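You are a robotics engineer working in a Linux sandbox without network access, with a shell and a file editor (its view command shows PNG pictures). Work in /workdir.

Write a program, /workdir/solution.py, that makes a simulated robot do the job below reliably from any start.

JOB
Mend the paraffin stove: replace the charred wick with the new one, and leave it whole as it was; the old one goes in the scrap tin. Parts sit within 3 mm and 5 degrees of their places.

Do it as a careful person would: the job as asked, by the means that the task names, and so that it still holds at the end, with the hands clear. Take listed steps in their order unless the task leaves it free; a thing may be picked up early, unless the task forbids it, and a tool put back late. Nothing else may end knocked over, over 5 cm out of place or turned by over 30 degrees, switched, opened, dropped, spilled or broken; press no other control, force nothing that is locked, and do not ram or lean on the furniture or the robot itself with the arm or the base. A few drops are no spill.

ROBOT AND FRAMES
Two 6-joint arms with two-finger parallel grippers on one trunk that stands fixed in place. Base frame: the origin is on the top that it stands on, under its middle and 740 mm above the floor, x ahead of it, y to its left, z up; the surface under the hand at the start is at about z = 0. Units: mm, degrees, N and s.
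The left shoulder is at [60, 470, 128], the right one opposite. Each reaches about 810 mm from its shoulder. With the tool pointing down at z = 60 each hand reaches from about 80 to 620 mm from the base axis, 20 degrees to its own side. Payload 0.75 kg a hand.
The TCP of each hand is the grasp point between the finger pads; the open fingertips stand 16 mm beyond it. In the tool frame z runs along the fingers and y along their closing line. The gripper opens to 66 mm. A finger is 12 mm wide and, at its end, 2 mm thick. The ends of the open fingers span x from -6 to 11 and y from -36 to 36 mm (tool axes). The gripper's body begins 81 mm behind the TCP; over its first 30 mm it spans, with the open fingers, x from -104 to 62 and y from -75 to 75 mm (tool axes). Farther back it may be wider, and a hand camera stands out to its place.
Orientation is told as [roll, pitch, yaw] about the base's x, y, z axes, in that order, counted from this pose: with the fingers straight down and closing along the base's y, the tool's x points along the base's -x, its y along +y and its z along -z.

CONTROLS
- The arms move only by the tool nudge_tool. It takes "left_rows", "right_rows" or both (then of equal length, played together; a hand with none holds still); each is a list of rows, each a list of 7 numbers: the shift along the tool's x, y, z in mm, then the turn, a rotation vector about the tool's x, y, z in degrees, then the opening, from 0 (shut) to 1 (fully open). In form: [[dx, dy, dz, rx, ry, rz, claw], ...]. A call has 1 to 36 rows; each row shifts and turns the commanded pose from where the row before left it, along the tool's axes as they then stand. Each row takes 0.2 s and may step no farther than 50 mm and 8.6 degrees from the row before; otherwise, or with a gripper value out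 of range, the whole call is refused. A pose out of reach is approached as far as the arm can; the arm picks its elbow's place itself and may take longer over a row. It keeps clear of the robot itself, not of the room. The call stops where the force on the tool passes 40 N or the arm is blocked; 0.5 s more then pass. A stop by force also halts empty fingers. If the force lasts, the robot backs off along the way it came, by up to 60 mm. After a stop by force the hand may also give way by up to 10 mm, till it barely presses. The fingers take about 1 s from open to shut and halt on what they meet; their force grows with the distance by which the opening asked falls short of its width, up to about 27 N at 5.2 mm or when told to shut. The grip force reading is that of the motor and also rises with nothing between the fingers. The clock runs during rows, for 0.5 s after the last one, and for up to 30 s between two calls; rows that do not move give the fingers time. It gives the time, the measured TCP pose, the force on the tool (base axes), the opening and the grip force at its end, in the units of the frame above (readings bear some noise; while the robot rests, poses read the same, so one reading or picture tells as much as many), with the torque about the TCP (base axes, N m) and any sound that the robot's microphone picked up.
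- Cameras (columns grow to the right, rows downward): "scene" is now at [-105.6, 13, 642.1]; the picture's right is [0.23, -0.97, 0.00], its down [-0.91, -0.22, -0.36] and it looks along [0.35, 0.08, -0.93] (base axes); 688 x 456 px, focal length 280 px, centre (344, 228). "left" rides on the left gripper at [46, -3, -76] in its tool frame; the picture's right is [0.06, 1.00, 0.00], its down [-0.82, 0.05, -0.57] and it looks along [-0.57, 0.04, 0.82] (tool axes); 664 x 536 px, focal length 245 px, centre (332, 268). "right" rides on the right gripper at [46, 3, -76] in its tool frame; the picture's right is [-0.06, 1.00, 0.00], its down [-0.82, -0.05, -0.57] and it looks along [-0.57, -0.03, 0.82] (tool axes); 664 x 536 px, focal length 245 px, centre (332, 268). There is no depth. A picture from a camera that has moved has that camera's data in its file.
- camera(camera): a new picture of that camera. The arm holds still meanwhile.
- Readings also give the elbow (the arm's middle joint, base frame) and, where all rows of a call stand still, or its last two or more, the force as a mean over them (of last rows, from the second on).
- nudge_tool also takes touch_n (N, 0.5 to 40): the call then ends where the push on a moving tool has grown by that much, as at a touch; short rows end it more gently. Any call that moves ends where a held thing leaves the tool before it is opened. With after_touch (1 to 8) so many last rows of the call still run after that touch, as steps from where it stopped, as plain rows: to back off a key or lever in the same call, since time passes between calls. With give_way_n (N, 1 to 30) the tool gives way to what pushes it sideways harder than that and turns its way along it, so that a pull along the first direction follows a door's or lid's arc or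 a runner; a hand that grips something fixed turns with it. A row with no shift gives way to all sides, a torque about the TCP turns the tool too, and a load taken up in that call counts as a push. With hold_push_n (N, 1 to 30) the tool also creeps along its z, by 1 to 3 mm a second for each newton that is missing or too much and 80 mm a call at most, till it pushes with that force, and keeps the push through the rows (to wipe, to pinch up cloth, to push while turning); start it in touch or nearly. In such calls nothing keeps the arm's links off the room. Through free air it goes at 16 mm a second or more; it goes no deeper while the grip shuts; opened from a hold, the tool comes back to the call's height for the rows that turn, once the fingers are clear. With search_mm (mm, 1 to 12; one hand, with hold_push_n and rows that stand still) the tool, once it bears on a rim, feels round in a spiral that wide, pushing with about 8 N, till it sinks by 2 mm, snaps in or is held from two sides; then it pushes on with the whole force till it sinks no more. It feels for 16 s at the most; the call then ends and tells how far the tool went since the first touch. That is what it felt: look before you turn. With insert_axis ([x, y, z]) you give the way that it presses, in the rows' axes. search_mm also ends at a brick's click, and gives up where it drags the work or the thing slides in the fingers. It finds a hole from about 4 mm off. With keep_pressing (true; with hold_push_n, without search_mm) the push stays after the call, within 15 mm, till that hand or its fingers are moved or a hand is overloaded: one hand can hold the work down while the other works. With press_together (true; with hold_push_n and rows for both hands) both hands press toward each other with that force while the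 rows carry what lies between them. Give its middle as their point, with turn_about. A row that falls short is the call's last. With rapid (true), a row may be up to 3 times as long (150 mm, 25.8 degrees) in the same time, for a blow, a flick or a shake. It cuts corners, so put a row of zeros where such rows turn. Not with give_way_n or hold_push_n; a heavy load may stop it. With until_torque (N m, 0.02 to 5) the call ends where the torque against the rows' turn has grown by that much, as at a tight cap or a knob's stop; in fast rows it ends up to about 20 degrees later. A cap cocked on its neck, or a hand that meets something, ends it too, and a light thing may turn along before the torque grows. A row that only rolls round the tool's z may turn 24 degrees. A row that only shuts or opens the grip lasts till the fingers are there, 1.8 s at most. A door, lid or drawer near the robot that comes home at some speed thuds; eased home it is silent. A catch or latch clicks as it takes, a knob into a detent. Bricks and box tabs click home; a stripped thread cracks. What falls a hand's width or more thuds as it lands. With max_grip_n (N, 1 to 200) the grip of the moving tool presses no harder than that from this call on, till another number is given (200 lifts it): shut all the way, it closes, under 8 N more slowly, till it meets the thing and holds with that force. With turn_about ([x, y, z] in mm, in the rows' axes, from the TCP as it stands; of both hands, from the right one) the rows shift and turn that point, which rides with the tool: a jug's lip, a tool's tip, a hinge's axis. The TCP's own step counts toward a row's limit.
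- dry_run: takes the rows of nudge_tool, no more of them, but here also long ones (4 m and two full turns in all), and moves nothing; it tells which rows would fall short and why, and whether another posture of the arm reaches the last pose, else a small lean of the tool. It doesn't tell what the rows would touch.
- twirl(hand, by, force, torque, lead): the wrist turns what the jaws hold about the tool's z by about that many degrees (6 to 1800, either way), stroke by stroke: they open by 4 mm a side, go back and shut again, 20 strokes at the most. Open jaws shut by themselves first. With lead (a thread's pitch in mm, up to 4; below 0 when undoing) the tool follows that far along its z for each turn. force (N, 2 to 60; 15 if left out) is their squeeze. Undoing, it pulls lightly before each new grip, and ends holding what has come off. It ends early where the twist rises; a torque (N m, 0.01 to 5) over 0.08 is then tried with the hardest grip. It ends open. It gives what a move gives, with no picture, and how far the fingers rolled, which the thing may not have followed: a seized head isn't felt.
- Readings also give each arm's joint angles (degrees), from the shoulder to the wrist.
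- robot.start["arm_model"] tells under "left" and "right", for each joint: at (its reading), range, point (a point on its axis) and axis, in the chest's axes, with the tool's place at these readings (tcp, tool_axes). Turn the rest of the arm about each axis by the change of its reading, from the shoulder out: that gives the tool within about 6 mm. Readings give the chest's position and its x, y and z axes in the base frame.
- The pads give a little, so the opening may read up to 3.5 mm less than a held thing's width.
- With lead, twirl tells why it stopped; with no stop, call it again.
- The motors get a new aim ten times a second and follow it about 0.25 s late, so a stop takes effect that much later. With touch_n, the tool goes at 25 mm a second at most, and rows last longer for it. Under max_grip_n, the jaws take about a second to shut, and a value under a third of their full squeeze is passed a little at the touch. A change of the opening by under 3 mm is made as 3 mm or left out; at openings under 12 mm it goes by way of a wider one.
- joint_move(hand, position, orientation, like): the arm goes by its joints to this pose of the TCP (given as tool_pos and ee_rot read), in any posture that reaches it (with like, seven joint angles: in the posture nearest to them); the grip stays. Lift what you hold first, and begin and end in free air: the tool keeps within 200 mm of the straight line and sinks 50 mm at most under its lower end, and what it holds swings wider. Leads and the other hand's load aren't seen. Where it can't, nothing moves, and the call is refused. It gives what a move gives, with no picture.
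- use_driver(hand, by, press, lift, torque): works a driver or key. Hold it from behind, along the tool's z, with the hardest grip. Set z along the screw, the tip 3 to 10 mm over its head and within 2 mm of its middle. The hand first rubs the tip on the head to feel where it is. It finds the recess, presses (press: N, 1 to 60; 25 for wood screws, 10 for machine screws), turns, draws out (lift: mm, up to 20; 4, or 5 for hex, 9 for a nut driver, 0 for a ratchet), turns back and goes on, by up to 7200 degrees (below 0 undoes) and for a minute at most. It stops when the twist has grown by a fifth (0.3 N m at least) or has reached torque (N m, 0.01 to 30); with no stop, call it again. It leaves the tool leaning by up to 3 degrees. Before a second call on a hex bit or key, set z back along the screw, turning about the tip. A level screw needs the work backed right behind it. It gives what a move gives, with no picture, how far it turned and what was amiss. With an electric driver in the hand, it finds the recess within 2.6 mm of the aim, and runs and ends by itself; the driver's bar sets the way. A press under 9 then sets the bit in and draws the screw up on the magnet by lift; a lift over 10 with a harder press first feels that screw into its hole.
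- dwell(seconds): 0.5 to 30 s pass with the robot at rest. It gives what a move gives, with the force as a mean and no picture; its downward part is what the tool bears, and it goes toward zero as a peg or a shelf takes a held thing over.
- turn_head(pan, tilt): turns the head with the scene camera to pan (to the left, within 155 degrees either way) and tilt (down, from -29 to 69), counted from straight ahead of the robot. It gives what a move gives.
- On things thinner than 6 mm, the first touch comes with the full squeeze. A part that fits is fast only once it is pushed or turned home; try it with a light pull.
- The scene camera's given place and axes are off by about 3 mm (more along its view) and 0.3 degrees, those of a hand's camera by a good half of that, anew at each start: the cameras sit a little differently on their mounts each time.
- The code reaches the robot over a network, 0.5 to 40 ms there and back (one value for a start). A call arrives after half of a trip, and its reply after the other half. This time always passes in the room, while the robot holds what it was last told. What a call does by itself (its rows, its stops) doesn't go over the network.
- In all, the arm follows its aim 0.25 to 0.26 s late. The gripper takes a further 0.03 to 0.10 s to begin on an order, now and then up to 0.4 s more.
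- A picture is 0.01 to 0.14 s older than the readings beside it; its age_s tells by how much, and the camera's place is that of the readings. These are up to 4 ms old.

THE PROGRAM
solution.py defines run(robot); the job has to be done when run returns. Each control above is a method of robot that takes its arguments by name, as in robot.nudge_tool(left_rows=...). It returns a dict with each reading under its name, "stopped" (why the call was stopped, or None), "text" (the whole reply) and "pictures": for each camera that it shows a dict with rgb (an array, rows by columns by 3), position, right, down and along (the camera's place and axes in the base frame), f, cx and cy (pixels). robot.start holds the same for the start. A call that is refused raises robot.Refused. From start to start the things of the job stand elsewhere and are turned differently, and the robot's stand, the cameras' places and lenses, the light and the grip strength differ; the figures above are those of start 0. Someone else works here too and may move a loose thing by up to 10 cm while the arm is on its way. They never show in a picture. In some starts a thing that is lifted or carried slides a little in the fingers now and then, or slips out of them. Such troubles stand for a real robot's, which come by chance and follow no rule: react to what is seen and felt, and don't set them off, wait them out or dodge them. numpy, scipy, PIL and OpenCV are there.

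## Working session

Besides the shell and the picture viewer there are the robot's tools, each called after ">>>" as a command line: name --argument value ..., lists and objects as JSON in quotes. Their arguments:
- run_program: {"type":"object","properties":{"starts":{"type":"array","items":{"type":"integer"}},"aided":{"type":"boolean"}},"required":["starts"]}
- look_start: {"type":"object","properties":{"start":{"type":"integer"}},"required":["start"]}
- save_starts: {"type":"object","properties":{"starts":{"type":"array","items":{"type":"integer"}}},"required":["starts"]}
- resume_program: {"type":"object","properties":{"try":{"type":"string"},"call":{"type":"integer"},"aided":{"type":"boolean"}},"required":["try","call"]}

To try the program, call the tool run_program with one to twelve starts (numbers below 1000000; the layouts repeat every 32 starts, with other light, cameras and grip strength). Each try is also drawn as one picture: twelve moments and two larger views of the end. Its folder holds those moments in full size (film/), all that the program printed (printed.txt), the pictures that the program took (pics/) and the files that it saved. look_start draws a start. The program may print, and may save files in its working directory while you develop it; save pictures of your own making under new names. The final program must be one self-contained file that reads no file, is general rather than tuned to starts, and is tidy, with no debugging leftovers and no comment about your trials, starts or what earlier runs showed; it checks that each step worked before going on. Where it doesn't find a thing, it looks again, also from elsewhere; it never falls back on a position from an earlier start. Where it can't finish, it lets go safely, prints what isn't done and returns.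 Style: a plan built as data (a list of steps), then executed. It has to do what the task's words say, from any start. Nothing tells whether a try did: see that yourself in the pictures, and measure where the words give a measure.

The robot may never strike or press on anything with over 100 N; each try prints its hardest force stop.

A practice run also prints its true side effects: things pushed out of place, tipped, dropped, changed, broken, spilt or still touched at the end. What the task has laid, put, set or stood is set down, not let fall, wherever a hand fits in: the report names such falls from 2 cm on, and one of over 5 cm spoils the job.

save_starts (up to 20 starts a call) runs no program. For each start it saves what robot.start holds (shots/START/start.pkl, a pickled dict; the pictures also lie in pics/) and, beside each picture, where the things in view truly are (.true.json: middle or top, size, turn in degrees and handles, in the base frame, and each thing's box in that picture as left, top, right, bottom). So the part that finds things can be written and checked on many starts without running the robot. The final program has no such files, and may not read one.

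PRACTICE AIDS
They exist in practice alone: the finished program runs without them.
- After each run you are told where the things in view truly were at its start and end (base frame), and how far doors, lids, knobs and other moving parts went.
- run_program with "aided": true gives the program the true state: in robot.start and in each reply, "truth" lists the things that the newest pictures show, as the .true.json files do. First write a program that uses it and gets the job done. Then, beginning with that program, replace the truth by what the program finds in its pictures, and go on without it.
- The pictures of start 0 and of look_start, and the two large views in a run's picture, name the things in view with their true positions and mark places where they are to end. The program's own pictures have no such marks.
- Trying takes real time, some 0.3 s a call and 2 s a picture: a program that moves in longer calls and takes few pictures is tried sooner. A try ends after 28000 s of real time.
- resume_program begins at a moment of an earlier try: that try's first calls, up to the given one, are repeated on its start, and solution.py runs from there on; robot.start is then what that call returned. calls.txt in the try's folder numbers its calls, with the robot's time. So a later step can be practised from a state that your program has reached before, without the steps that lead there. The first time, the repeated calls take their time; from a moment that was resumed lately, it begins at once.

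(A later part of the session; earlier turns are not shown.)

```bash
cd /workdir && wc -l src/*.py && cat dev/mk.sh && cat src/a_core.py src/b_vision.py
```

```text
  211 src/a_core.py
  351 src/b_vision.py
  128 src/c_parts.py
  255 src/d_hand.py
  242 src/e_table.py
  503 src/f_job.py
 1690 total
#!/bin/bash
# usage: mk.sh [experiment.py] ; builds solution.py (with hooks) and dev/S.py (library only)
cd /workdir
cat src/*.py > dev/S.py
cat src/*.py $1 dev/hooks.py > solution.py
python3 -c "import ast;ast.parse(open('solution.py').read())"
"""Mend the paraffin stove: strip it, swap the wick, and build it up again.

The arms' readings are some millimetres and degrees off, so every grasp and every fit is aimed by
matching the parts' outlines in the hand camera's picture. Units: mm and degrees; poses are 4 x 4.
"""
import math
from dataclasses import dataclass, replace

import cv2
import numpy as np
from scipy.spatial import ConvexHull
from scipy.spatial.distance import cdist
from scipy.spatial.transform import Rotation


class Trouble(Exception):
    """A step that can't be finished."""


# ---------------------------------------------------------------- poses

UP = np.array([0.0, 0.0, 1.0])


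def turn(axis, degrees):
    c, s = math.cos(math.radians(degrees)), math.sin(math.radians(degrees))
    if axis == "x":
        return np.array([[1, 0, 0], [0, c, -s], [0, s, c]])
    if axis == "y":
        return np.array([[c, 0, s], [0, 1, 0], [-s, 0, c]])
    return np.array([[c, -s, 0], [s, c, 0], [0, 0, 1]])


def pose(position=(0, 0, 0), rotation=np.eye(3)):
    T = np.eye(4)
    T[:3, :3], T[:3, 3] = rotation, position
    return T


def inverse(T):
    return pose(-T[:3, :3].T @ T[:3, 3], T[:3, :3].T)


def carry(T, points):
    return np.asarray(points, float) @ T[:3, :3].T + T[:3, 3]


def rotvec(R):
    return Rotation.from_matrix(R).as_rotvec()


def twist(x):
    """The pose of a rotation vector (radians) and a shift."""
    return pose(x[3:], Rotation.from_rotvec(x[:3]).as_matrix())


def untwist(T):
    return np.r_[rotvec(T[:3, :3]), T[:3, 3]]


def nudged(T, x):
    """T turned about its own origin and shifted, both in the outer frame's axes."""
    return pose(T[:3, 3] + x[3:], Rotation.from_rotvec(x[:3]).as_matrix() @ T[:3, :3])


def raised(T, height):
    return pose(T[:3, 3] + height * UP, T[:3, :3])


def between(A, B, share):
    return nudged(A, share * np.r_[rotvec(B[:3, :3] @ A[:3, :3].T), B[:3, 3] - A[:3, 3]])


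def apart(A, B, lever):
    """How far two poses differ, with a turn counted at a lever."""
    return np.linalg.norm(untwist(inverse(A) @ B) * [lever, lever, lever, 1, 1, 1])


def steps(A, B, spacing):
    """Poses on the straight way from A to B, without A."""
    turned = math.degrees(np.linalg.norm(rotvec(B[:3, :3] @ A[:3, :3].T)))
    count = max(1, math.ceil(max(np.linalg.norm(B[:3, 3] - A[:3, 3]) / spacing, turned / 6)))
    return [between(A, B, (i + 1) / count) for i in range(count)]


def heading(T):
    return math.degrees(math.atan2(T[1, 0] - T[0, 1], T[0, 0] + T[1, 1]))


def tilt(T):
    return math.degrees(math.acos(np.clip(T[2, 2], -1, 1)))


def upright(position, yaw=0.0):
    return pose(position, turn("z", yaw))


def wrapped(degrees, period=360.0):
    return (degrees + period / 2) % period - period / 2


def flat_grid(reach, pitch):
    """Points of a level grid that reaches so far to each side."""
    x, y = np.meshgrid(*(np.arange(-r, r + pitch / 2, pitch) for r in np.broadcast_to(reach, 2)))
    return np.c_[x.ravel(), y.ravel(), np.zeros(x.size)]


def spread(degrees, mm):
    """A covariance of a twist from its standard deviations."""
    return np.diag(np.r_[np.radians(np.broadcast_to(degrees, 3)), np.broadcast_to(mm, 3)] ** 2)


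def into_camera(camera, point):
    """Maps a twist about a point (outer axes) to the same twist in the camera's frame."""
    back = camera[:3, :3].T
    lever = np.cross(np.eye(3), camera[:3, 3] - point).T
    return np.block([[back, np.zeros((3, 3))], [back @ lever, back]])


# ---------------------------------------------------------------- the arms' geometry

SIDES = {"left": 1.0, "right": -1.0}
FINGERS_DOWN = np.diag([-1.0, 1.0, -1.0])
TOOL_AXES = np.array([[0.0, 0, 1], [0, 1, 0], [-1, 0, 0]])
UPPER_ARM, FOREARM, HAND_LENGTH = np.array([59.55, 0, 300]), 300.0, 199.7
JOINT_LOW = np.array([-172, -100, 24, -170, 12, -170])
JOINT_HIGH = np.array([172, 67, 172, 170, 122, 170])


def shoulder(side):
    return np.array([60, 470 * SIDES[side], 128])


def linkage(side, q):
    """The tool's pose, the elbow and the wrist at these six joint angles."""
    s = -SIDES[side]
    R = turn("z", s * q[0]) @ turn("y", q[1])
    elbow = shoulder(side) + R @ UPPER_ARM
    R = R @ turn("y", q[2] - 90)
    wrist = elbow + FOREARM * R[:, 0]
    R = R @ turn("x", s * q[3]) @ turn("y", q[4]) @ turn("x", s * q[5])
    return pose(wrist + HAND_LENGTH * R[:, 0], R @ TOOL_AXES), elbow, wrist


def forward(side, q):
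    return linkage(side, q)[0]


def joints_for(side, T):
    """Joint angles for a tool pose; a pose beyond reach gets a stretched elbow."""
    s = -SIDES[side]
    w = T[:3, 3] - HAND_LENGTH * T[:3, 2] - shoulder(side)
    upper, crank = np.linalg.norm(UPPER_ARM), math.atan2(UPPER_ARM[0], UPPER_ARM[2])
    bend = math.acos(np.clip((w @ w - upper**2 - FOREARM**2) / (2 * upper * FOREARM), -1, 1))
    sweep = math.atan2(w[1], w[0])
    lift = math.atan2(math.hypot(w[0], w[1]), w[2]) - crank
    lift -= math.atan2(FOREARM * math.sin(bend), upper + FOREARM * math.cos(bend))
    arm = turn("z", math.degrees(sweep)) @ turn("y", math.degrees(lift + bend + crank) - 90)
    M = arm.T @ T[:3, :3] @ TOOL_AXES.T
    wrist = s * math.atan2(M[1, 0], -M[2, 0]), math.acos(np.clip(M[0, 0], -1, 1)), s * math.atan2(M[0, 1], M[0, 2])
    return np.degrees([s * sweep, lift, bend + crank, *wrist])


def ease(q):
    """How many degrees the joints are from the ends of their useful ranges."""
    return min((q - JOINT_LOW).min(), (JOINT_HIGH - q).min())


def joint_twists(side, q):
    """The tool's twist (about the TCP, base axes) for one degree of each joint."""
    T = forward(side, q)
    moved = [forward(side, q + 0.01 * step) for step in np.eye(6)]
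    return np.array([np.r_[rotvec(M[:3, :3] @ T[:3, :3].T), M[:3, 3] - T[:3, 3]] for M in moved]).T / 0.01


def bearing(side, point):
    d = np.asarray(point[:2]) - shoulder(side)[:2]
    return math.degrees(math.atan2(d[1], d[0]))


def tool_axes(azimuth, lean):
    """Fingers down and leaning toward the azimuth, closing level across it."""
    return turn("z", azimuth) @ turn("y", -lean) @ FINGERS_DOWN



# The robot's bulk, as rows of (x, y, z, radius).

def chain(start, end, radius, count):
    return np.c_[np.linspace(start, end, count), np.full(count, radius)]


def moved_balls(T, balls):
    return np.c_[carry(T, balls[:, :3]), balls[:, 3]]


FINGER_BALLS = np.array([[4, 2, 9, 8], [3, 8, -9, 14], [0, 15, -32, 24], [-5, 24, -60, 28]], float)
PALM_BALLS = np.array([[x, y, -98, 24] for x in (-80, -50, -20, 10, 38) for y in (-52, -18, 18, 52)]
                      + [[0, 0, -130, 42], [0, 0, -165, 42], [0, 0, -200, 42], [-70, 0, -130, 42]], float)
TRUNK_BALLS = np.vstack([[0, 0, 20, 55], chain((-10, 0, 60), (-110, 0, 600), 34, 16),
                         *(chain((60, y, 30), (60, y, 130), 68, 3) for y in (-470, 470))])


def arm_balls(side, q, gap):
    """The upper arm, and everything beyond the elbow."""
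    T, elbow, wrist = linkage(side, q)
    finger = FINGER_BALLS + [0, gap / 2, 0, 0]
    gripper = moved_balls(T, np.vstack([finger, finger * [1, -1, 1, 1], PALM_BALLS]))
    middle = (elbow + wrist) / 2
    return (np.vstack([chain(shoulder(side), elbow, 30, 8), chain(elbow, middle, 36, 4)[:-1]]),
            np.vstack([chain(middle, wrist, 30, 4), gripper]))

# ---------------------------------------------------------------- shapes and their outlines

UNSEEN, SMOOTH, SHARP = -1, 0, 1


class Shape:
    """A body of revolution about z, with any flat-sided pieces.

    section: its (radius, height, kind) corners, anticlockwise. lines: straight edges as (start, end,
    normals of the two faces that meet there). blocks: convex pieces as half spaces; they hide things.
    fittings: (radius, height) of anything else that stands out from it and has to be kept clear of.
    """

    def __init__(self, section=(), lines=(), blocks=(), fittings=()):
        section = np.reshape(np.array(section, float), (-1, 3))
        self.corners, self.kinds = section[:, :2], section[:, 2]
        self.lines, self.blocks = lines, blocks
        outermost = np.vstack([self.corners, *fittings])
        self.hull = half_spaces(np.vstack([outermost, outermost * [-1, 1]])) if len(section) else None
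        extremes = np.vstack([self.corners, *([math.hypot(*line[0][:2]), line[0][2]] for line in lines)])
        self.radius, self.height = extremes.max(0)

    def bulk(self):
        """Balls of no size that fill the cylinder round the shape."""
        a = np.radians(np.arange(0, 360, 22.5))
        level = np.vstack([[0, 0], np.c_[np.cos(a), np.sin(a)], np.c_[np.cos(a), np.sin(a)][::2] / 2]) * self.radius
        heights = np.linspace(0, self.height, 2 + int(self.height / 40))
        return np.array([[x, y, z, 0] for z in heights for x, y in level])

    def tipped(self, degrees):
        """Its pose when it touches a level top at this tilt, with its middle over the origin."""
        R, (r, z) = turn("y", degrees), self.corners.T
        return pose([-R[0, 2] * self.height / 2, 0, (r * R[0, 2] - z * R[2, 2]).max()], R)

    def distance(self, points):
        """How far each point is, at the least, from the shape's bulk."""
        gaps = [(points @ planes[:, :3].T + planes[:, 3]).max(1) for planes in self.blocks]
        if self.hull is not None:
            gaps.append((np.c_[np.hypot(*points.T[:2]), points[:, 2]] @ self.hull[:, :2].T + self.hull[:, 2]).max(1))
        return np.min(gaps, axis=0)

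    def round_outline(self, eye, pitch):
        """Rows of (corner, next corner, share, angle, tangent), about `pitch` radians apart to the eye."""
        corners, rows = self.corners, [np.zeros((0, 7))]
        sides = np.diff(corners, axis=0)
        normals = np.c_[sides[:, 1], -sides[:, 0]] / np.linalg.norm(sides, axis=1)[:, None]
        away, toward = math.hypot(eye[0], eye[1]), math.atan2(eye[1], eye[0])
        for i, (r, z) in enumerate(corners):
            if r <= 0 or self.kinds[i] == UNSEEN:
                continue
            distance = max(30.0, math.hypot(away - r / 2, eye[2] - z))
            count = int(np.clip(2 * math.pi * r / distance / pitch, 16, 200))
            a = (np.arange(count) + 0.5) * 2 * math.pi / count
            first, second = (n[0] * (away * np.cos(a) - r) + n[1] * (eye[2] - z) > 0
                             for n in normals[[i - 1, i % len(normals)]])
            a = a[first | second if self.kinds[i] == SHARP else first ^ second] + toward
            rows.append(np.c_[np.full((len(a), 2), i), 0 * a, a, -np.sin(a), np.cos(a), 0 * a])
        for i, ((r, z), side, n) in enumerate(zip(corners, sides, normals)):
            if n[0] < 0.05 or self.kinds[i] == self.kinds[i + 1] == UNSEEN:
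                continue
            graze = (r - n[1] / n[0] * (eye[2] - z)) / max(away, 1e-6)
            if abs(graze) < 1:
                for a in (toward - math.acos(graze), toward + math.acos(graze)):
                    out = np.array([math.cos(a), math.sin(a), 0])
                    along = side[0] * out + side[1] * UP
                    t = self.shares(r * out + z * UP - eye, along, pitch)
                    rows.append(np.c_[np.tile([i, i + 1], (len(t), 1)), t, np.tile([a, *along], (len(t), 1))])
        return np.vstack(rows)

    @staticmethod
    def shares(ray, along, pitch):
        ray = ray + along / 2
        seen = math.sqrt(max((along @ along) * (ray @ ray) - (along @ ray) ** 2, 0)) / (ray @ ray)
        count = int(np.clip(seen / pitch, 1, 200))
        return (np.arange(count) + 0.5) / count

    def outline(self, eye, pitch):
        """Points on the edges and silhouettes that face the eye, with their tangents."""
        rows = self.round_outline(eye, pitch)
        first, second = self.corners[rows[:, 0].astype(int)], self.corners[rows[:, 1].astype(int)]
        r, z = (first + (second - first) * rows[:, 2:3]).T
        points, tangents = [np.c_[r * np.cos(rows[:, 3]), r * np.sin(rows[:, 3]), z]], [rows[:, 4:]]
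        for start, end, *normals in self.lines:
            if any((eye - start) @ n > 0 for n in normals):
                t = self.shares(start - eye, end - start, pitch)
                points.append(start + t[:, None] * (end - start))
                tangents.append(np.tile(end - start, (len(t), 1)))
        return np.vstack(points), np.vstack(tangents)

    def hides(self, points, eye, skin=1.5):
        """Whether the shape lies between each point and the eye."""
        length = np.linalg.norm(eye - points, axis=1)[:, None]
        ray = (eye - points) / length
        r, z = self.corners[:-1].T
        dr, dz = np.diff(self.corners, axis=0).T
        dz = np.where(np.abs(dz) < 1e-3, 1e-3, dz)
        u0, u1 = (points[:, 2:] - z) / dz, ray[:, 2:] / dz
        r0, r1 = r + dr * u0, dr * u1
        a = (ray[:, :2] ** 2).sum(1)[:, None] - r1**2
        b = (points[:, :2] * ray[:, :2]).sum(1)[:, None] - r0 * r1
        square = b * b - a * ((points[:, :2] ** 2).sum(1)[:, None] - r0**2)
        hidden = np.zeros(len(points), bool)
        for sign in (-1, 1):
            t = (sign * np.sqrt(np.maximum(square, 0)) - b) / np.where(a == 0, 1e-12, a)
            hidden |= ((square > 0) & (t > skin) & (t < length) & (np.abs(u0 + u1 * t - 0.5) <= 0.5)).any(1)
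        for planes in self.blocks:
            slope = ray @ planes[:, :3].T
            t = -(points @ planes[:, :3].T + planes[:, 3]) / np.where(slope == 0, 1e-12, slope)
            enter = np.maximum(np.where(slope < 0, t, -np.inf).max(1), skin)
            hidden |= enter < np.minimum(np.where(slope >= 0, t, np.inf).min(1), length[:, 0])
        return hidden


def half_spaces(points):
    return np.unique(ConvexHull(points).equations.round(6), axis=0)


def plate(section, half_width, yaw):
    """Edges and half spaces of an upright plate with this anticlockwise (x, z) section."""
    R, lines = turn("z", yaw), []
    corners = np.array([[x, 0, z] for x, z in section], float) @ R.T
    sides = np.roll(corners, -1, axis=0) - corners
    across = R[:, 1] * half_width
    normals = np.cross(across, sides)
    for i, (corner, side) in enumerate(zip(corners, sides)):
        lines += [(corner + a, corner + side + a, normals[i], a) for a in (across, -across)]
        lines.append((corner - across, corner + across, normals[i], normals[i - 1]))
    return lines, half_spaces(np.vstack([corners + across, corners - across]))


# ---------------------------------------------------------------- matching outlines in a picture

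FINGER_EDGES = np.array([[16.1, 19.0, -22], [8.9, 0.37, 16.4], [-1.1, 0.08, 15.7], [-24.7, 6.6, -50]])
FINGER_HULLS = (np.vstack([FINGER_EDGES, [[9, 2, 16.4], [20, 4, -33], [20, 27, -33], [-25, 30, -58]]]),
                np.array([[x, y, z] for x, z in ((20, -33), (27, -45), (5, -75), (-30, -85)) for y in (5, 50)]))


SLANTS = 16


def hidden(points, items):
    """Which points of the camera's frame lie behind any of the (shape, pose) items."""
    behind = np.zeros(len(points), bool)
    for shape, T in items:
        back = inverse(T)
        behind[~behind] = shape.hides(carry(back, points[~behind]), back[:3, 3])
    return behind


def camera_pose(picture):
    axes = np.c_[picture["right"], picture["down"], picture["along"]]
    return pose(picture["position"], Rotation.from_matrix(axes).as_matrix())


class View:
    """A picture, prepared for finding edges. Its methods take points in the camera's frame."""

    def __init__(self, picture):
        self.focal, self.centre = picture["f"], np.array([picture["cx"], picture["cy"]]) - 0.5
        self.image = cv2.GaussianBlur(picture["rgb"].astype(np.float32), (0, 0), 0.8)
        level = np.sqrt(cv2.GaussianBlur(self.image.mean(2), (0, 0), 2.0) + 15)[..., None] / 10
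        self.slopes = [cv2.Sobel(self.image, -1, dx, 1 - dx, ksize=1) / (2 * level) for dx in (1, 0)]
        self.free = np.zeros(self.image.shape[:2], bool)
        self.free[3:-3, 3:-3] = True
        self.slants = {}

    def mask_fingers(self, mount, gap):
        mask = np.zeros(self.free.shape, np.uint8)
        for hull in FINGER_HULLS:
            for side in (-1, 1):
                pixels = self.project(carry(inverse(mount), (hull + [0, gap / 2, 0]) * [1, side, 1]))
                cv2.fillConvexPoly(mask, cv2.convexHull(pixels.round().astype(np.int32)), 1)
        self.free &= cv2.dilate(mask, np.ones((7, 7), np.uint8)) == 0

    def mask_balls(self, centres, radii):
        mask = np.zeros(self.free.shape, np.uint8)
        for centre, pixel, radius in zip(centres, self.project(centres).round().astype(int), radii):
            if centre[2] > radius:
                cv2.circle(mask, pixel.tolist(), int(self.focal * radius * np.linalg.norm(centre) / centre[2] ** 2), 1, -1)
        self.free &= mask == 0

    def project(self, points):
        return self.focal * points[..., :2] / np.maximum(points[..., 2:], 1.0) + self.centre

    def sample(self, layer, pixels):
        x, y = np.moveaxis(pixels, -1, 0).astype(np.float32)
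        return cv2.remap(layer, x, y, cv2.INTER_LINEAR, borderMode=cv2.BORDER_REFLECT)

    def cells(self, points):
        column, row = np.moveaxis(self.project(points).round().astype(int), -1, 0)
        return np.clip(row, 0, self.free.shape[0] - 1), np.clip(column, 0, self.free.shape[1] - 1)

    def shows(self, points):
        return (points[..., 2] > 15) & self.free[self.cells(points)]

    def outline(self, items, spacing):
        """Points on the outline of (shape, pose) items that these leave open, and its normals in the picture."""
        found = [[carry(T, p), t @ T[:3, :3].T] for shape, T in items
                 for p, t in [shape.outline(inverse(T)[:3, 3], spacing / self.focal)]]
        points, tangents = (np.vstack(column) for column in zip(*found))
        keep = ~hidden(points, items) & (points[:, 2] > 15)
        points, tangents = points[keep], tangents[keep]
        along = self.project(points + 1e-3 * tangents) - self.project(points)
        along /= np.maximum(np.linalg.norm(along, axis=1), 1e-12)[:, None]
        return points, np.c_[-along[:, 1], along[:, 0]]

    def marks(self, items, others=(), spacing=4.0):
        """The visible outline of the items: its points, their pixels and normals there."""
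        points, normals = self.outline(items, spacing)
        keep = self.shows(points) & ~hidden(points, others)
        return points[keep], self.project(points[keep]), normals[keep]

    def edges(self, pixels, normals, reach):
        """How far along each normal the nearest clear edge lies, and its weight from 0 to 1."""
        offsets = np.arange(-reach - 1, reach + 1.01, 0.5)
        along = np.c_[normals[:, 1], -normals[:, 0]]
        slope = sum(self.sample(layer, (pixels + k * along)[:, None] + offsets[:, None] * normals[:, None])
                    * normals[:, axis, None, None] for axis, layer in enumerate(self.slopes) for k in (-1.5, 0, 1.5))
        size = np.linalg.norm(slope, axis=2) / 3
        middle = size[:, 2:-2]
        merit = ((middle >= size[:, 1:-3]) & (middle > size[:, 3:-1])) * middle / (middle + 8)
        merit *= np.exp(-0.5 * (offsets[2:-2] / (0.6 * reach)) ** 2)
        best, row = merit.argmax(1) + 2, np.arange(len(size))
        before, peak, after = size[row, best - 2], size[row, best], size[row, best + 2]
        fraction = np.clip((before - after) / (2 * np.minimum(before - 2 * peak + after, -1e-6)), -0.5, 0.5)
        return offsets[best] + fraction, (merit.max(1) > 0) * peak**2 / (peak**2 + 9)

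    def edginess(self, points, normals, width):
        """For each row of points, how well edges of about the right slant lie within a width of them."""
        if width not in self.slants:
            (gx, gy), layers = self.slopes, []
            for a in np.arange(SLANTS) * math.pi / SLANTS:
                c, s = math.cos(a), math.sin(a)
                size = np.maximum(np.linalg.norm(c * gx + s * gy, axis=2) - np.linalg.norm(c * gy - s * gx, axis=2), 0)
                layer = cv2.dilate(size / (size + 4), np.ones((width | 1, width | 1)))
                layers.append(np.where(self.free, cv2.GaussianBlur(layer, (0, 0), 0.3 * width + 0.4), 0.3))
            self.slants[width] = np.array(layers, np.float32)
        slant = np.round(np.arctan2(normals[:, 1], normals[:, 0]) * SLANTS / math.pi).astype(int) % SLANTS
        return self.slants[width][(slant, *self.cells(points))].mean(-1)

    def leverage(self, points, normals):
        """How many pixels each point moves along its normal for a twist in the camera's frame."""
        depth = points[:, 2:]
        g = self.focal * np.c_[normals / depth, -(normals * points[:, :2]).sum(1)[:, None] / depth**2]
        return np.c_[np.cross(points, g), g]

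    def slid(self, items, others, covariance, count=4):
        """Likely motions of the items within their covariance, by sliding the outline over the picture."""
        points, pixels, normals = self.marks(items, others, spacing=7.0)
        if len(points) < 10:
            return []
        J = self.leverage(np.tile(points.mean(0), (2, 1)), np.eye(2))
        scatter = J @ covariance @ J.T
        reach = min(3 * math.sqrt(scatter.diagonal().max()), 60)
        if reach < 4:
            return []
        gain = covariance @ J.T @ np.linalg.inv(scatter)
        steps = np.arange(-reach, reach + 0.1, 1.5)
        twists = np.stack(np.meshgrid(steps, steps), -1).reshape(-1, 2) @ gain.T
        moved = points + np.cross(twists[:, None, :3], points) + twists[:, None, 3:]
        merit = self.edginess(moved, normals, 1).reshape(len(steps), -1)
        peaks = np.flatnonzero(merit >= cv2.dilate(merit, np.ones((3, 3))))
        return [twist(twists[i]) for i in peaks[np.argsort(-merit.flat[peaks])][:count]]

    def scattered(self, items, others, covariance, middle, count=6):
        """The likeliest of many random motions round a middle one."""
        points, _, normals = self.marks([(shape, middle @ T) for shape, T in items], others, spacing=7.0)
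        if len(points) < 10:
            return []
        twists = np.random.default_rng(0).multivariate_normal(np.zeros(6), covariance, 6000, method="eigh")
        moved = points + np.cross(twists[:, None, :3], points) + twists[:, None, 3:]
        return [twist(twists[i]) @ middle for i in np.argsort(-self.edginess(moved, normals, 3))[:count]]

    def match(self, items, covariance, others=()):
        """The rigid motion of the items, within a covariance, that lays their outline on the edges."""
        covariance = covariance + spread(0.01, 0.01)
        stiffness = np.linalg.inv(covariance)

        def best_of(motions, *rivals):
            return max([*rivals, *(self.refine(items, others, m, stiffness) for m in motions)], key=lambda m: m.merit)

        best = best_of([np.eye(4), *self.slid(items, others, covariance)])
        for share in (1.5, 0.5, 0.2):
            if best.score < 0.7:
                middle = best.motion if share < 1 else np.eye(4)
                best = best_of(self.scattered(items, others, share * covariance, middle), best)
        return best

    def sweep(self, items, camera, middle, reach, yaws, grain, others, count=10):
        """The likeliest places round a middle where the items stand on the table.

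        The items' poses are counted from their foot. Gives (match, the foot's pose) pairs.
        """
        back, peaks = inverse(camera), []
        pitch = grain * np.linalg.norm(camera[:3, 3] - [*middle[:2], 0]) / self.focal
        shifts = pitch * flat_grid(7.5, 1)
        for cell in flat_grid(np.ceil(np.divide(reach, 16 * pitch) - 0.5), 1) * 16 * pitch + [*middle[:2], 0]:
            for yaw in yaws:
                points, normals = self.outline([(s, back @ upright(cell, yaw) @ T) for s, T in items], 2.0 * grain)
                if len(points) >= 10:
                    merit = self.edginess(points + (shifts @ back[:3, :3].T)[:, None], normals, grain + 1)
                    peaks.append((merit.max(), upright(cell + shifts[merit.argmax()], yaw)))
        found = []
        for _, foot in sorted(peaks, key=lambda peak: -peak[0])[:count]:
            by_foot = into_camera(camera, foot[:3, 3])
            looseness = spread((0.3, 0.3, 5), (3 * pitch, 3 * pitch, 2))
            match = self.refine([(s, back @ foot @ T) for s, T in items], others, np.eye(4),
                                np.linalg.inv(by_foot @ looseness @ by_foot.T))
            foot = camera @ match.motion @ back @ foot
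            found.append((match, upright([*foot[:2, 3], 0], heading(foot))))
        return found

    def refine(self, items, others, motion, stiffness):
        for reach in (7, 5, 4, 3, 2, 2):
            points, normals = self.outline([(shape, motion @ T) for shape, T in items], 4.0)
            seen = self.shows(points) & ~hidden(points, others)
            if seen.sum() < 10:
                return Match(motion, np.linalg.inv(stiffness))
            points, normals = points[seen], normals[seen]
            pixels = self.project(points)
            offsets, clear = self.edges(pixels, normals, reach)
            J, step, so_far = self.leverage(points, normals), np.zeros(6), untwist(motion)
            for _ in range(5):
                weights = clear / (1 + ((offsets - J @ step) / (0.25 * reach)) ** 2) ** 2 / max(1.0, 0.3 * reach) ** 2
                information = J.T @ (J * weights[:, None]) + stiffness
                step = np.linalg.solve(information, J.T @ (weights * offsets) - stiffness @ so_far)
            motion = twist(step) @ motion
        score = float(np.mean(clear * np.exp(-0.5 * ((offsets - J @ step) / 0.7) ** 2)))
        surprise = untwist(motion) @ stiffness @ untwist(motion)
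        return Match(motion, np.linalg.inv(information), score, seen.mean(), surprise, len(points))


@dataclass
class Match:
    motion: np.ndarray
    covariance: np.ndarray
    score: float = 0.0  # the share of the visible outline that lies on an edge
    seen: float = 0.0  # the share of the outline that is visible
    surprise: float = 0.0
    marks: int = 0  # how many points of the outline are visible

    @property
    def telling(self):
        """Whether so much is visible that chance doesn't make the score."""
        return self.seen > 0.6 or self.marks > 75

    @property
    def merit(self):
        return self.score * min(1.0, 0.5 + self.seen) - 0.003 * self.surprise
```

```bash
cd /workdir && cat src/c_parts.py src/d_hand.py
```

```text
# ---------------------------------------------------------------- the parts

TANK = Shape([(0, 0, -1), (98, 0, -1), (100, 3, -1), (100, 38.4, 0), (99.1, 41.7, 0), (96.6, 45, 0), (59.9, 60, 1),
              (55.9, 72, 1), (55.9, 84, 1), (51.7, 84, 1), (49.85, 80.9, 1), (49.85, 72, 1), (17.9, 72, 1),
              (17.9, 113.5, 0), (16.7, 116, 1), (0, 116, -1)], fittings=[(118, 0), (118, 82)])
WICK = Shape([(18.5, 0, -1), (22.45, 0, 1), (22.45, 50.4, 0), (21.4, 52, 1), (19.6, 52, 0), (18.5, 50.5, 1),
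              (18.5, 0, -1)])
CHARRED = Shape(np.insert(np.c_[WICK.corners, WICK.kinds], 2, (22.45, 38, 1), axis=0))
COLLAR = Shape([(23, 0, -1), (29.6, 0, 1), (29.6, 29.9, 1), (26.1, 30, 1), (26.1, 53.4, 1), (24.15, 56.2, 0),
                (20.2, 56.5, 1), (20.2, 53, -1), (23, 53, -1), (23, 0, -1)])
INNER = Shape([(13.3, 0, -1), (16.4, 0, 0), (17.9, 1.5, 0), (17.9, 80, 1), (14.7, 80.1, 1), (13.3, 77.8, 1),
               (13.3, 0, -1)])
OUTER = Shape([(26.4, 0, -1), (29.7, 0, 1), (29.7, 86, 1), (26.4, 86, 1), (26.4, 0, -1)])
SPREADER = Shape([(0, 0, -1), (11.3, 0, 1), (12.7, 2.5, 0), (12.7, 8.9, -1), (28.3, 8.9, 1), (28.3, 12, 1),
                  (6.8, 15.2, 1), (6.8, 30.4, 0), (5.5, 33, 1), (0, 33, -1)])
DRUM = Shape([(45, 0, -1), (49.2, 0, 1), (49.2, 172, 1), (45.8, 172, 1), (25.85, 172, 1), (25.85, 170, -1),
              (45, 170, -1), (45, 0, -1)])
FINS = [plate([(30, 12), (62, 12), (85, 26), (85, 34), (30, 34)], 4, yaw) for yaw in (45, 135, 225, 315)]
SUPPORT = Shape([(50.2, 0, -1), (54.9, 0, 1), (54.9, 12, 1), (50.2, 12, -1), (50.2, 0, -1)],
                [line for lines, _ in FINS for line in lines], [block for _, block in FINS])


def tin_shape(length=60.0, width=50.0, height=30.0, wall=3.0, floor=4.0, rounding=8.0):
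    lines = []
    walls = [half_spaces(np.array([[x, y, z] for x in (-length, length) for y in (-width, width) for z in (0, floor)]))]
    for yaw, out, half in ((0, length, width), (90, width, length), (180, length, width), (270, width, length)):
        R = turn("z", yaw)
        for x, z, facing in ((out, height, UP), (out - wall, height, UP), (out - wall, floor, -R[:, 0])):
            lines.append((R @ [x, rounding - half, z], R @ [x, half - rounding, z], facing))
        corners = [[x, y, z] for x in (out - wall, out) for y in (-half, half) for z in (0, height)]
        walls.append(half_spaces(corners @ R.T))
    return Shape(lines=lines, blocks=walls)


TIN = tin_shape()
EASEL = plate([(-96.5, 0), (96.5, 0), (52, 265)], 210, 0)
LEAFLET = Shape(lines=EASEL[0], blocks=[EASEL[1]])


FULL_GAP = 66.0
PAD = np.array([3.5, 0.0, 10.0])  # where the fingers bear, in the tool's frame


@dataclass(frozen=True)
class Fit:
    """How a part sits on the stove, and how it is held."""
    shape: Shape
    seat: float  # the height of its foot on the stove
    mouth: float  # the height at which its foot meets the part that guides it
    pads: float  # the height of the finger pads above its foot
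    width: float  # between the fingers
    across: float = 0.0  # from its axis to the middle of the grip
    force: float = 200.0
    lean: float = 30.0  # of the fingers, from straight down
    finned: bool = False  # held along one of four fins
    pinched: bool = False  # held by its lid, so that it blinds the hand's camera
    drags: str = None  # the part inside it that may come off with it
    lies: float = 0.0  # its tilt on the table
    released: float = 0.0  # the tilt at which it is set down, from which it drops onto its foot

    @property
    def opening(self):
        return min(self.width + 19, FULL_GAP)

    def grips(self):
        """Tool poses in the part's frame, each with its cost; any of them may be turned about the part."""
        for lean in sorted(self.lean + np.arange(-15, 66 if self.lies else 46, 5), key=lambda lean: abs(lean - self.lean - 1)):
            ahead = (self.shape.height - self.pads) * math.tan(math.radians(lean)) if self.pinched else 0
            for across in sorted({self.across, -self.across}):
                for roll in (0, 180) if self.lies else (0,):
                    R = tool_axes(0, lean) @ turn("z", roll)
                    grip = pose([ahead, across, self.pads] - R @ PAD, R)
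                    yield abs(lean - self.lean) / 5, upright((0, 0, 0), 45 if self.finned else 0) @ grip


PARTS = {
    "new wick": Fit(WICK, seat=72, mouth=116, pads=38, width=44, force=15),
    "charred wick": Fit(CHARRED, seat=72, mouth=116, pads=38, width=44, force=15),
    "collar": Fit(COLLAR, seat=72, mouth=124, pads=42, width=51, drags="charred wick"),
    "inner flame tube": Fit(INNER, seat=116, mouth=127, pads=62, width=34.5),
    "outer flame tube": Fit(OUTER, seat=102, mouth=128.5, pads=68, width=58),
    "flame spreader": Fit(SPREADER, seat=187, mouth=196, pads=24.5, width=12.5),
    "drum": Fit(DRUM, seat=72, mouth=84, pads=162, width=24, across=36, lean=35, pinched=True),
    "pan support": Fit(SUPPORT, seat=232, mouth=244, pads=29, width=54.5, across=57.5, finned=True),
}

# How the parts that can be stood up again are held once they have fallen over.
TOPPLED = {name: replace(fit, lies=90, lean=50) for name, fit in PARTS.items() if not fit.across}
TOPPLED["flame spreader"] = replace(PARTS["flame spreader"], lies=137, released=45, lean=90, pads=10.5, width=55)


@dataclass(eq=False)
class Thing:
    name: str
    shape: Shape
    pose: np.ndarray = None
    base: "Thing" = None  # what it sits on or in, if not the table
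    lost: bool = True  # then its pose, if any, is the last one known

    @property
    def place(self):
        return self.pose[:3, 3]

    @property
    def toppled(self):
        return self.name in TOPPLED and tilt(self.pose) > 60

    @property
    def fit(self):
        return (TOPPLED if self.toppled else PARTS)[self.name]


class Rig:
    """The robot and its newest readings."""

    def __init__(self, robot):
        self.robot, self.state = robot, robot.start

    def call(self, name, **arguments):
        try:
            self.state = getattr(self.robot, name)(**arguments)
        except self.robot.Refused as refusal:
            raise Trouble(f"{name} was refused: {refusal}") from refusal
        return self.state

    def picture(self, camera):
        return self.robot.camera(camera=camera)["pictures"][camera]

# ---------------------------------------------------------------- one hand

SLACK = np.array([0.16, 0.23, 0.25, 0.1, 0.15, 0.1])  # by how much a joint's command must lead it
STRAIN = np.array([0, 0.0019, 0, 0, 0, 0])  # the shoulder's added slack and sag, per mm of the arm's overhang
PATIENCE = 12.0  # how far the arm may fall behind its aim before it counts as held up
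BEARING = 9.0  # an upward force that the joints' friction doesn't feign
DRIFT = spread(0.5, 1.5)  # the part of the readings' error that changes with posture


class Hand:
    """An arm and its camera. Poses are true ones, in the base frame, unless they are called readings.

    The readings' error is estimated by a Kalman filter over six joint offsets, a shift of the whole arm
    and a twist that drifts with posture. The joints' friction acts as slack, which each move takes up.
    """

    def __init__(self, rig, side, picture):
        self.rig, self.side = rig, side
        self.claw, self.held, self.hold = 1.0, None, None
        self.aim, self.play = self.joints(), np.zeros(6)
        self.error, self.last_look = np.zeros(15), self.aim
        self.doubt = np.diag(np.r_[1.0, 0.6, 0.8, 1.5, 2.0, 2.0, 3.0, 3.0, 3.0, np.sqrt(DRIFT.diagonal())] ** 2)
        self.mount = inverse(self.reading()) @ camera_pose(picture)

    # -- where it is

    def read(self, name):
        return self.rig.state[f"{self.side}_{name}"]

    def reading(self):
        turned = Rotation.from_euler("xyz", self.read("ee_rot"), degrees=True).as_matrix()
        return pose(self.read("tool_pos"), turned @ FINGERS_DOWN)

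    def joints(self):
        return joints_for(self.side, self.reading())

    def error_map(self, q):
        return np.c_[joint_twists(self.side, q), np.eye(6)[:, 3:], np.eye(6)]

    def pose_at(self, q):
        return nudged(forward(self.side, q), self.error_map(q) @ self.error)

    def pose(self):
        return self.pose_at(self.joints())

    def joints_to(self, goal):
        q = joints_for(self.side, goal)
        for _ in range(2):
            q = joints_for(self.side, nudged(goal, -self.error_map(q) @ self.error))
        return q

    def load(self):
        """The pose of the thing in the fingers."""
        return self.pose() @ self.hold

    def grips(self, part):
        return abs(self.read("finger_gap") - part.fit.width) < 5

    def burden(self):
        return self.held and (self.held.shape, self.hold)

    def bulk(self):
        balls = [*arm_balls(self.side, self.joints(), self.read("finger_gap"))]
        if self.held:
            balls.append(moved_balls(self.load(), self.held.shape.bulk() + [0, 0, 0, 10]))
        return np.vstack(balls)

    # -- seeing

    def calibrate(self, picture):
        """Finds where the camera sits on the hand, from the edges of the fingers."""
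        lines = []
        for side in (-1, 1):
            corners = (FINGER_EDGES + [0, self.read("finger_gap") / 2, 0]) * [1, side, 1]
            lines += [(a, b, self.mount[:3, 3] - a) for a, b in zip(corners, corners[1:])]
        found = View(picture).match([(Shape(lines=lines), inverse(self.mount))], spread(0.15, (1.3, 1.3, 2.3)))
        if found.score > 0.6:
            self.mount = self.mount @ inverse(found.motion)
        return found.score > 0.6

    def look(self):
        view = View(self.rig.picture(self.side))
        view.mask_fingers(self.mount, self.read("finger_gap"))
        self.let_drift(np.abs(self.joints() - self.last_look).max())
        self.last_look = self.joints()
        return view

    def let_drift(self, degrees):
        keep = np.r_[np.ones(9), np.full(6, math.exp(-0.03 - degrees / 40))]
        self.error *= keep
        self.doubt *= np.outer(keep, keep)
        self.doubt[9:, 9:] += DRIFT * (1 - keep[-1] ** 2)

    def in_camera(self, things):
        back = inverse(self.pose() @ self.mount)
        return [(t.shape, inverse(self.mount) @ self.hold if t is self.held else back @ t.pose) for t in things]

    def find(self, view, things, others, looseness, pivot=(0, 0, 0), least=0.33):
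        """Matches things that stand together; corrects them, within their looseness, and the hand."""
        tool = self.pose()
        camera = tool @ self.mount
        by_hand = -into_camera(camera, tool[:3, 3]) @ self.error_map(self.joints())
        by_thing = into_camera(camera, carry(things[0].pose, pivot))
        prior = by_hand @ self.doubt @ by_hand.T + by_thing @ looseness @ by_thing.T
        found = view.match(self.in_camera(things), prior, self.in_camera(t for t in others if t not in things))
        if found.merit < least:
            return False
        gain = self.doubt @ by_hand.T @ np.linalg.inv(prior)
        self.error += gain @ untwist(found.motion)
        self.doubt -= gain @ (prior - found.covariance) @ gain.T
        if looseness.any():
            motion = self.pose() @ self.mount @ found.motion @ inverse(camera)
            for thing in things:
                thing.pose = motion @ thing.pose
        return True

    def showing(self, view, thing, T, others):
        """How well a thing shows in just this pose."""
        camera = self.pose() @ self.mount
        by_thing = into_camera(camera, T[:3, 3])
        return view.match([(thing.shape, inverse(camera) @ T)], by_thing @ spread(1, 1.2) @ by_thing.T,
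                          self.in_camera(t for t in others if t is not thing)).score

    def sees(self, view, thing, others):
        return self.showing(view, thing, thing.pose, others) > 0.58

    def find_load(self, view, others, looseness, least=0.4):
        """Matches the thing in the fingers and corrects how it is held."""
        by_thing = into_camera(self.mount, PAD)
        found = view.match(self.in_camera([self.held]), by_thing @ looseness @ by_thing.T,
                           self.in_camera(t for t in others if t is not self.held))
        if found.merit >= least:
            self.hold = self.mount @ found.motion @ inverse(self.mount) @ self.hold
        return found.merit >= least

    def learn_load(self, seen):
        """Takes in where another camera has seen the thing in the fingers."""
        tool, true = self.pose(), seen @ inverse(self.hold)
        self.error[9:] += np.r_[rotvec(true[:3, :3] @ tool[:3, :3].T), true[:3, 3] - tool[:3, 3]]

    # -- moving

    def strain(self):
        T, elbow, wrist = linkage(self.side, self.aim)
        return STRAIN * np.linalg.norm((0.4 * elbow + 0.45 * wrist + 0.15 * T[:3, 3] - shoulder(self.side))[:2])

    def command(self):
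        """The pose that has to be asked for, to get to the aim; `play` is the slack's share that is taken up."""
        return forward(self.side, self.aim + self.play * (SLACK + self.strain()) - self.strain())

    def anchor(self):
        """In free air: takes the place that the arm has come to as its aim."""
        q = self.joints()
        self.aim, self.play = q, np.clip(self.play + (self.aim - q) / (SLACK + self.strain()), -1, 1)

    def run(self, path, pace=25.0, rest=0, take_up=1.0, **options):
        """Moves the aim through these joint angles, at up to `pace` mm a row."""
        rows = []
        for q in path:
            here = self.command()
            self.play = take_up * np.where(np.abs(q - self.aim) > 0.03, np.sign(q - self.aim), self.play)
            self.aim = np.array(q, float)
            step = untwist(inverse(here) @ self.command())
            count = max(1, math.ceil(max(np.linalg.norm(step[3:]) / pace, math.degrees(np.linalg.norm(step[:3])) / 6)))
            for i in range(count):
                shift = Rotation.from_rotvec(-step[:3] * i / count).apply(step[3:] / count)
                rows.append([*shift.tolist(), *np.degrees(step[:3] / count).tolist(), self.claw])
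        rows += [[0.0] * 6 + [self.claw]] * rest
        for i in range(0, len(rows), 36):
            stopped = self.rig.call("nudge_tool", **{f"{self.side}_rows": rows[i:i + 36]}, **options)["stopped"]
            if stopped:
                self.anchor()
                raise Trouble(f"the {self.side} hand was stopped: {stopped}")

    def relax(self):
        """Stops pressing on whatever it touches."""
        self.run([self.joints()], pace=8.0, take_up=0.0)

    def follow(self, tools, pace=25.0):
        """Through free air, along these poses."""
        self.anchor()
        self.run([self.joints_to(T) for T in tools], pace)

    def glide(self, goal, pace=15.0):
        self.follow(steps(self.pose(), goal, 20.0), pace)

    def big_joint_step(self, q, point, shift):
        """The change of the three big joints that shifts a point of the tool's frame."""
        twists = joint_twists(self.side, q)[:, :3].T
        rates = twists[:, 3:] + np.cross(twists[:, :3], forward(self.side, q)[:3, :3] @ point)
        return np.r_[np.linalg.solve(rates.T, shift), 0, 0, 0]

    def above(self, goal, point, height):
        """The pose from which the big joints alone lower a point of the tool's frame to its goal."""
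        q = self.joints_to(goal)
        T = self.pose_at(q + self.big_joint_step(q, point, height * UP))
        return nudged(T, np.r_[0, 0, 0, carry(goal, point) + height * UP - carry(T, point)])

    def trim(self, point, goal, tolerance=0.45, tries=6):
        """Brings a point of the tool's frame to a goal by the big joints, as the wrist moves in jerks."""
        for attempt in range(tries):
            self.anchor()
            miss = goal - carry(self.pose(), point)
            if np.linalg.norm(miss * [1, 1, 0.25]) < tolerance * (1 + 0.15 * attempt):
                break
            self.run([self.aim + self.big_joint_step(self.aim, point, miss)], pace=8.0)

    def settle(self, goal, point, tolerance=0.45):
        """Comes to a pose in free air: first in its turn, then exactly with one point."""
        for _ in range(3):
            if np.abs(self.joints_to(goal) - self.joints())[3:].max() < 0.7:
                break
            self.glide(goal)
        self.trim(point, carry(goal, point), tolerance)

    def advance(self, point, goal, step, patience, shift):
        """Takes a point of the tool's frame up or down to a goal, steering at each step; False if held up."""
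        way, behind = math.copysign(1, goal[2] - carry(self.pose(), point)[2]), 0.0
        while True:
            miss = goal - carry(self.pose(), point)
            if way * miss[2] < 0.8:
                return True
            if behind > patience or (way < 0 and behind > 4 and self.read("contact_force")[2] > BEARING):
                return False
            onward = min(step, max(way * miss[2], 1.5), patience + 1 - behind)
            shift(np.r_[0.7 * np.clip(miss[:2], -2, 2) * (np.linalg.norm(miss[:2]) > 0.7), way * onward])
            gained = max(way * (miss - goal + carry(self.pose(), point))[2], 0)
            behind = max(behind + onward - gained, 0) * (0.5 if gained > 0.6 * onward else 1)

    def creep(self, point, goal, step):
        """A short, exact descent by the big joints alone."""
        def shift(by):
            self.run([self.aim + self.big_joint_step(self.aim, point, by)], pace=8.0)

        self.anchor()
        return carry(self.pose(), point)[2] < goal[2] or self.advance(point, goal, step, PATIENCE, shift)

    def slide(self, point, height, step=10.0, patience=PATIENCE):
        """Straight up or down without turning, as a guided part has to go."""
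        def shift(by):
            aimed = self.pose_at(self.aim)
            self.run([self.joints_to(T) for T in steps(aimed, pose(by) @ aimed, 4.0)], pace=5.0)

        return self.advance(point, np.r_[carry(self.pose(), point)[:2], height], step, patience, shift)

    def shake(self):
        """A small, dying shake about the aim, which frees a part that binds."""
        middle, swing = self.aim, np.array([0.25, -0.45, 0.35, 0.3, 0.3, 0.2])
        self.run([middle + size * swing for size in (1, -1, 0.7, -0.7, 0.4, -0.4, 0)], pace=4.0)

    def set_gap(self, gap, **options):
        self.claw = float(np.clip(gap / FULL_GAP, 0, 1))
        self.run([], rest=3, **options)
```

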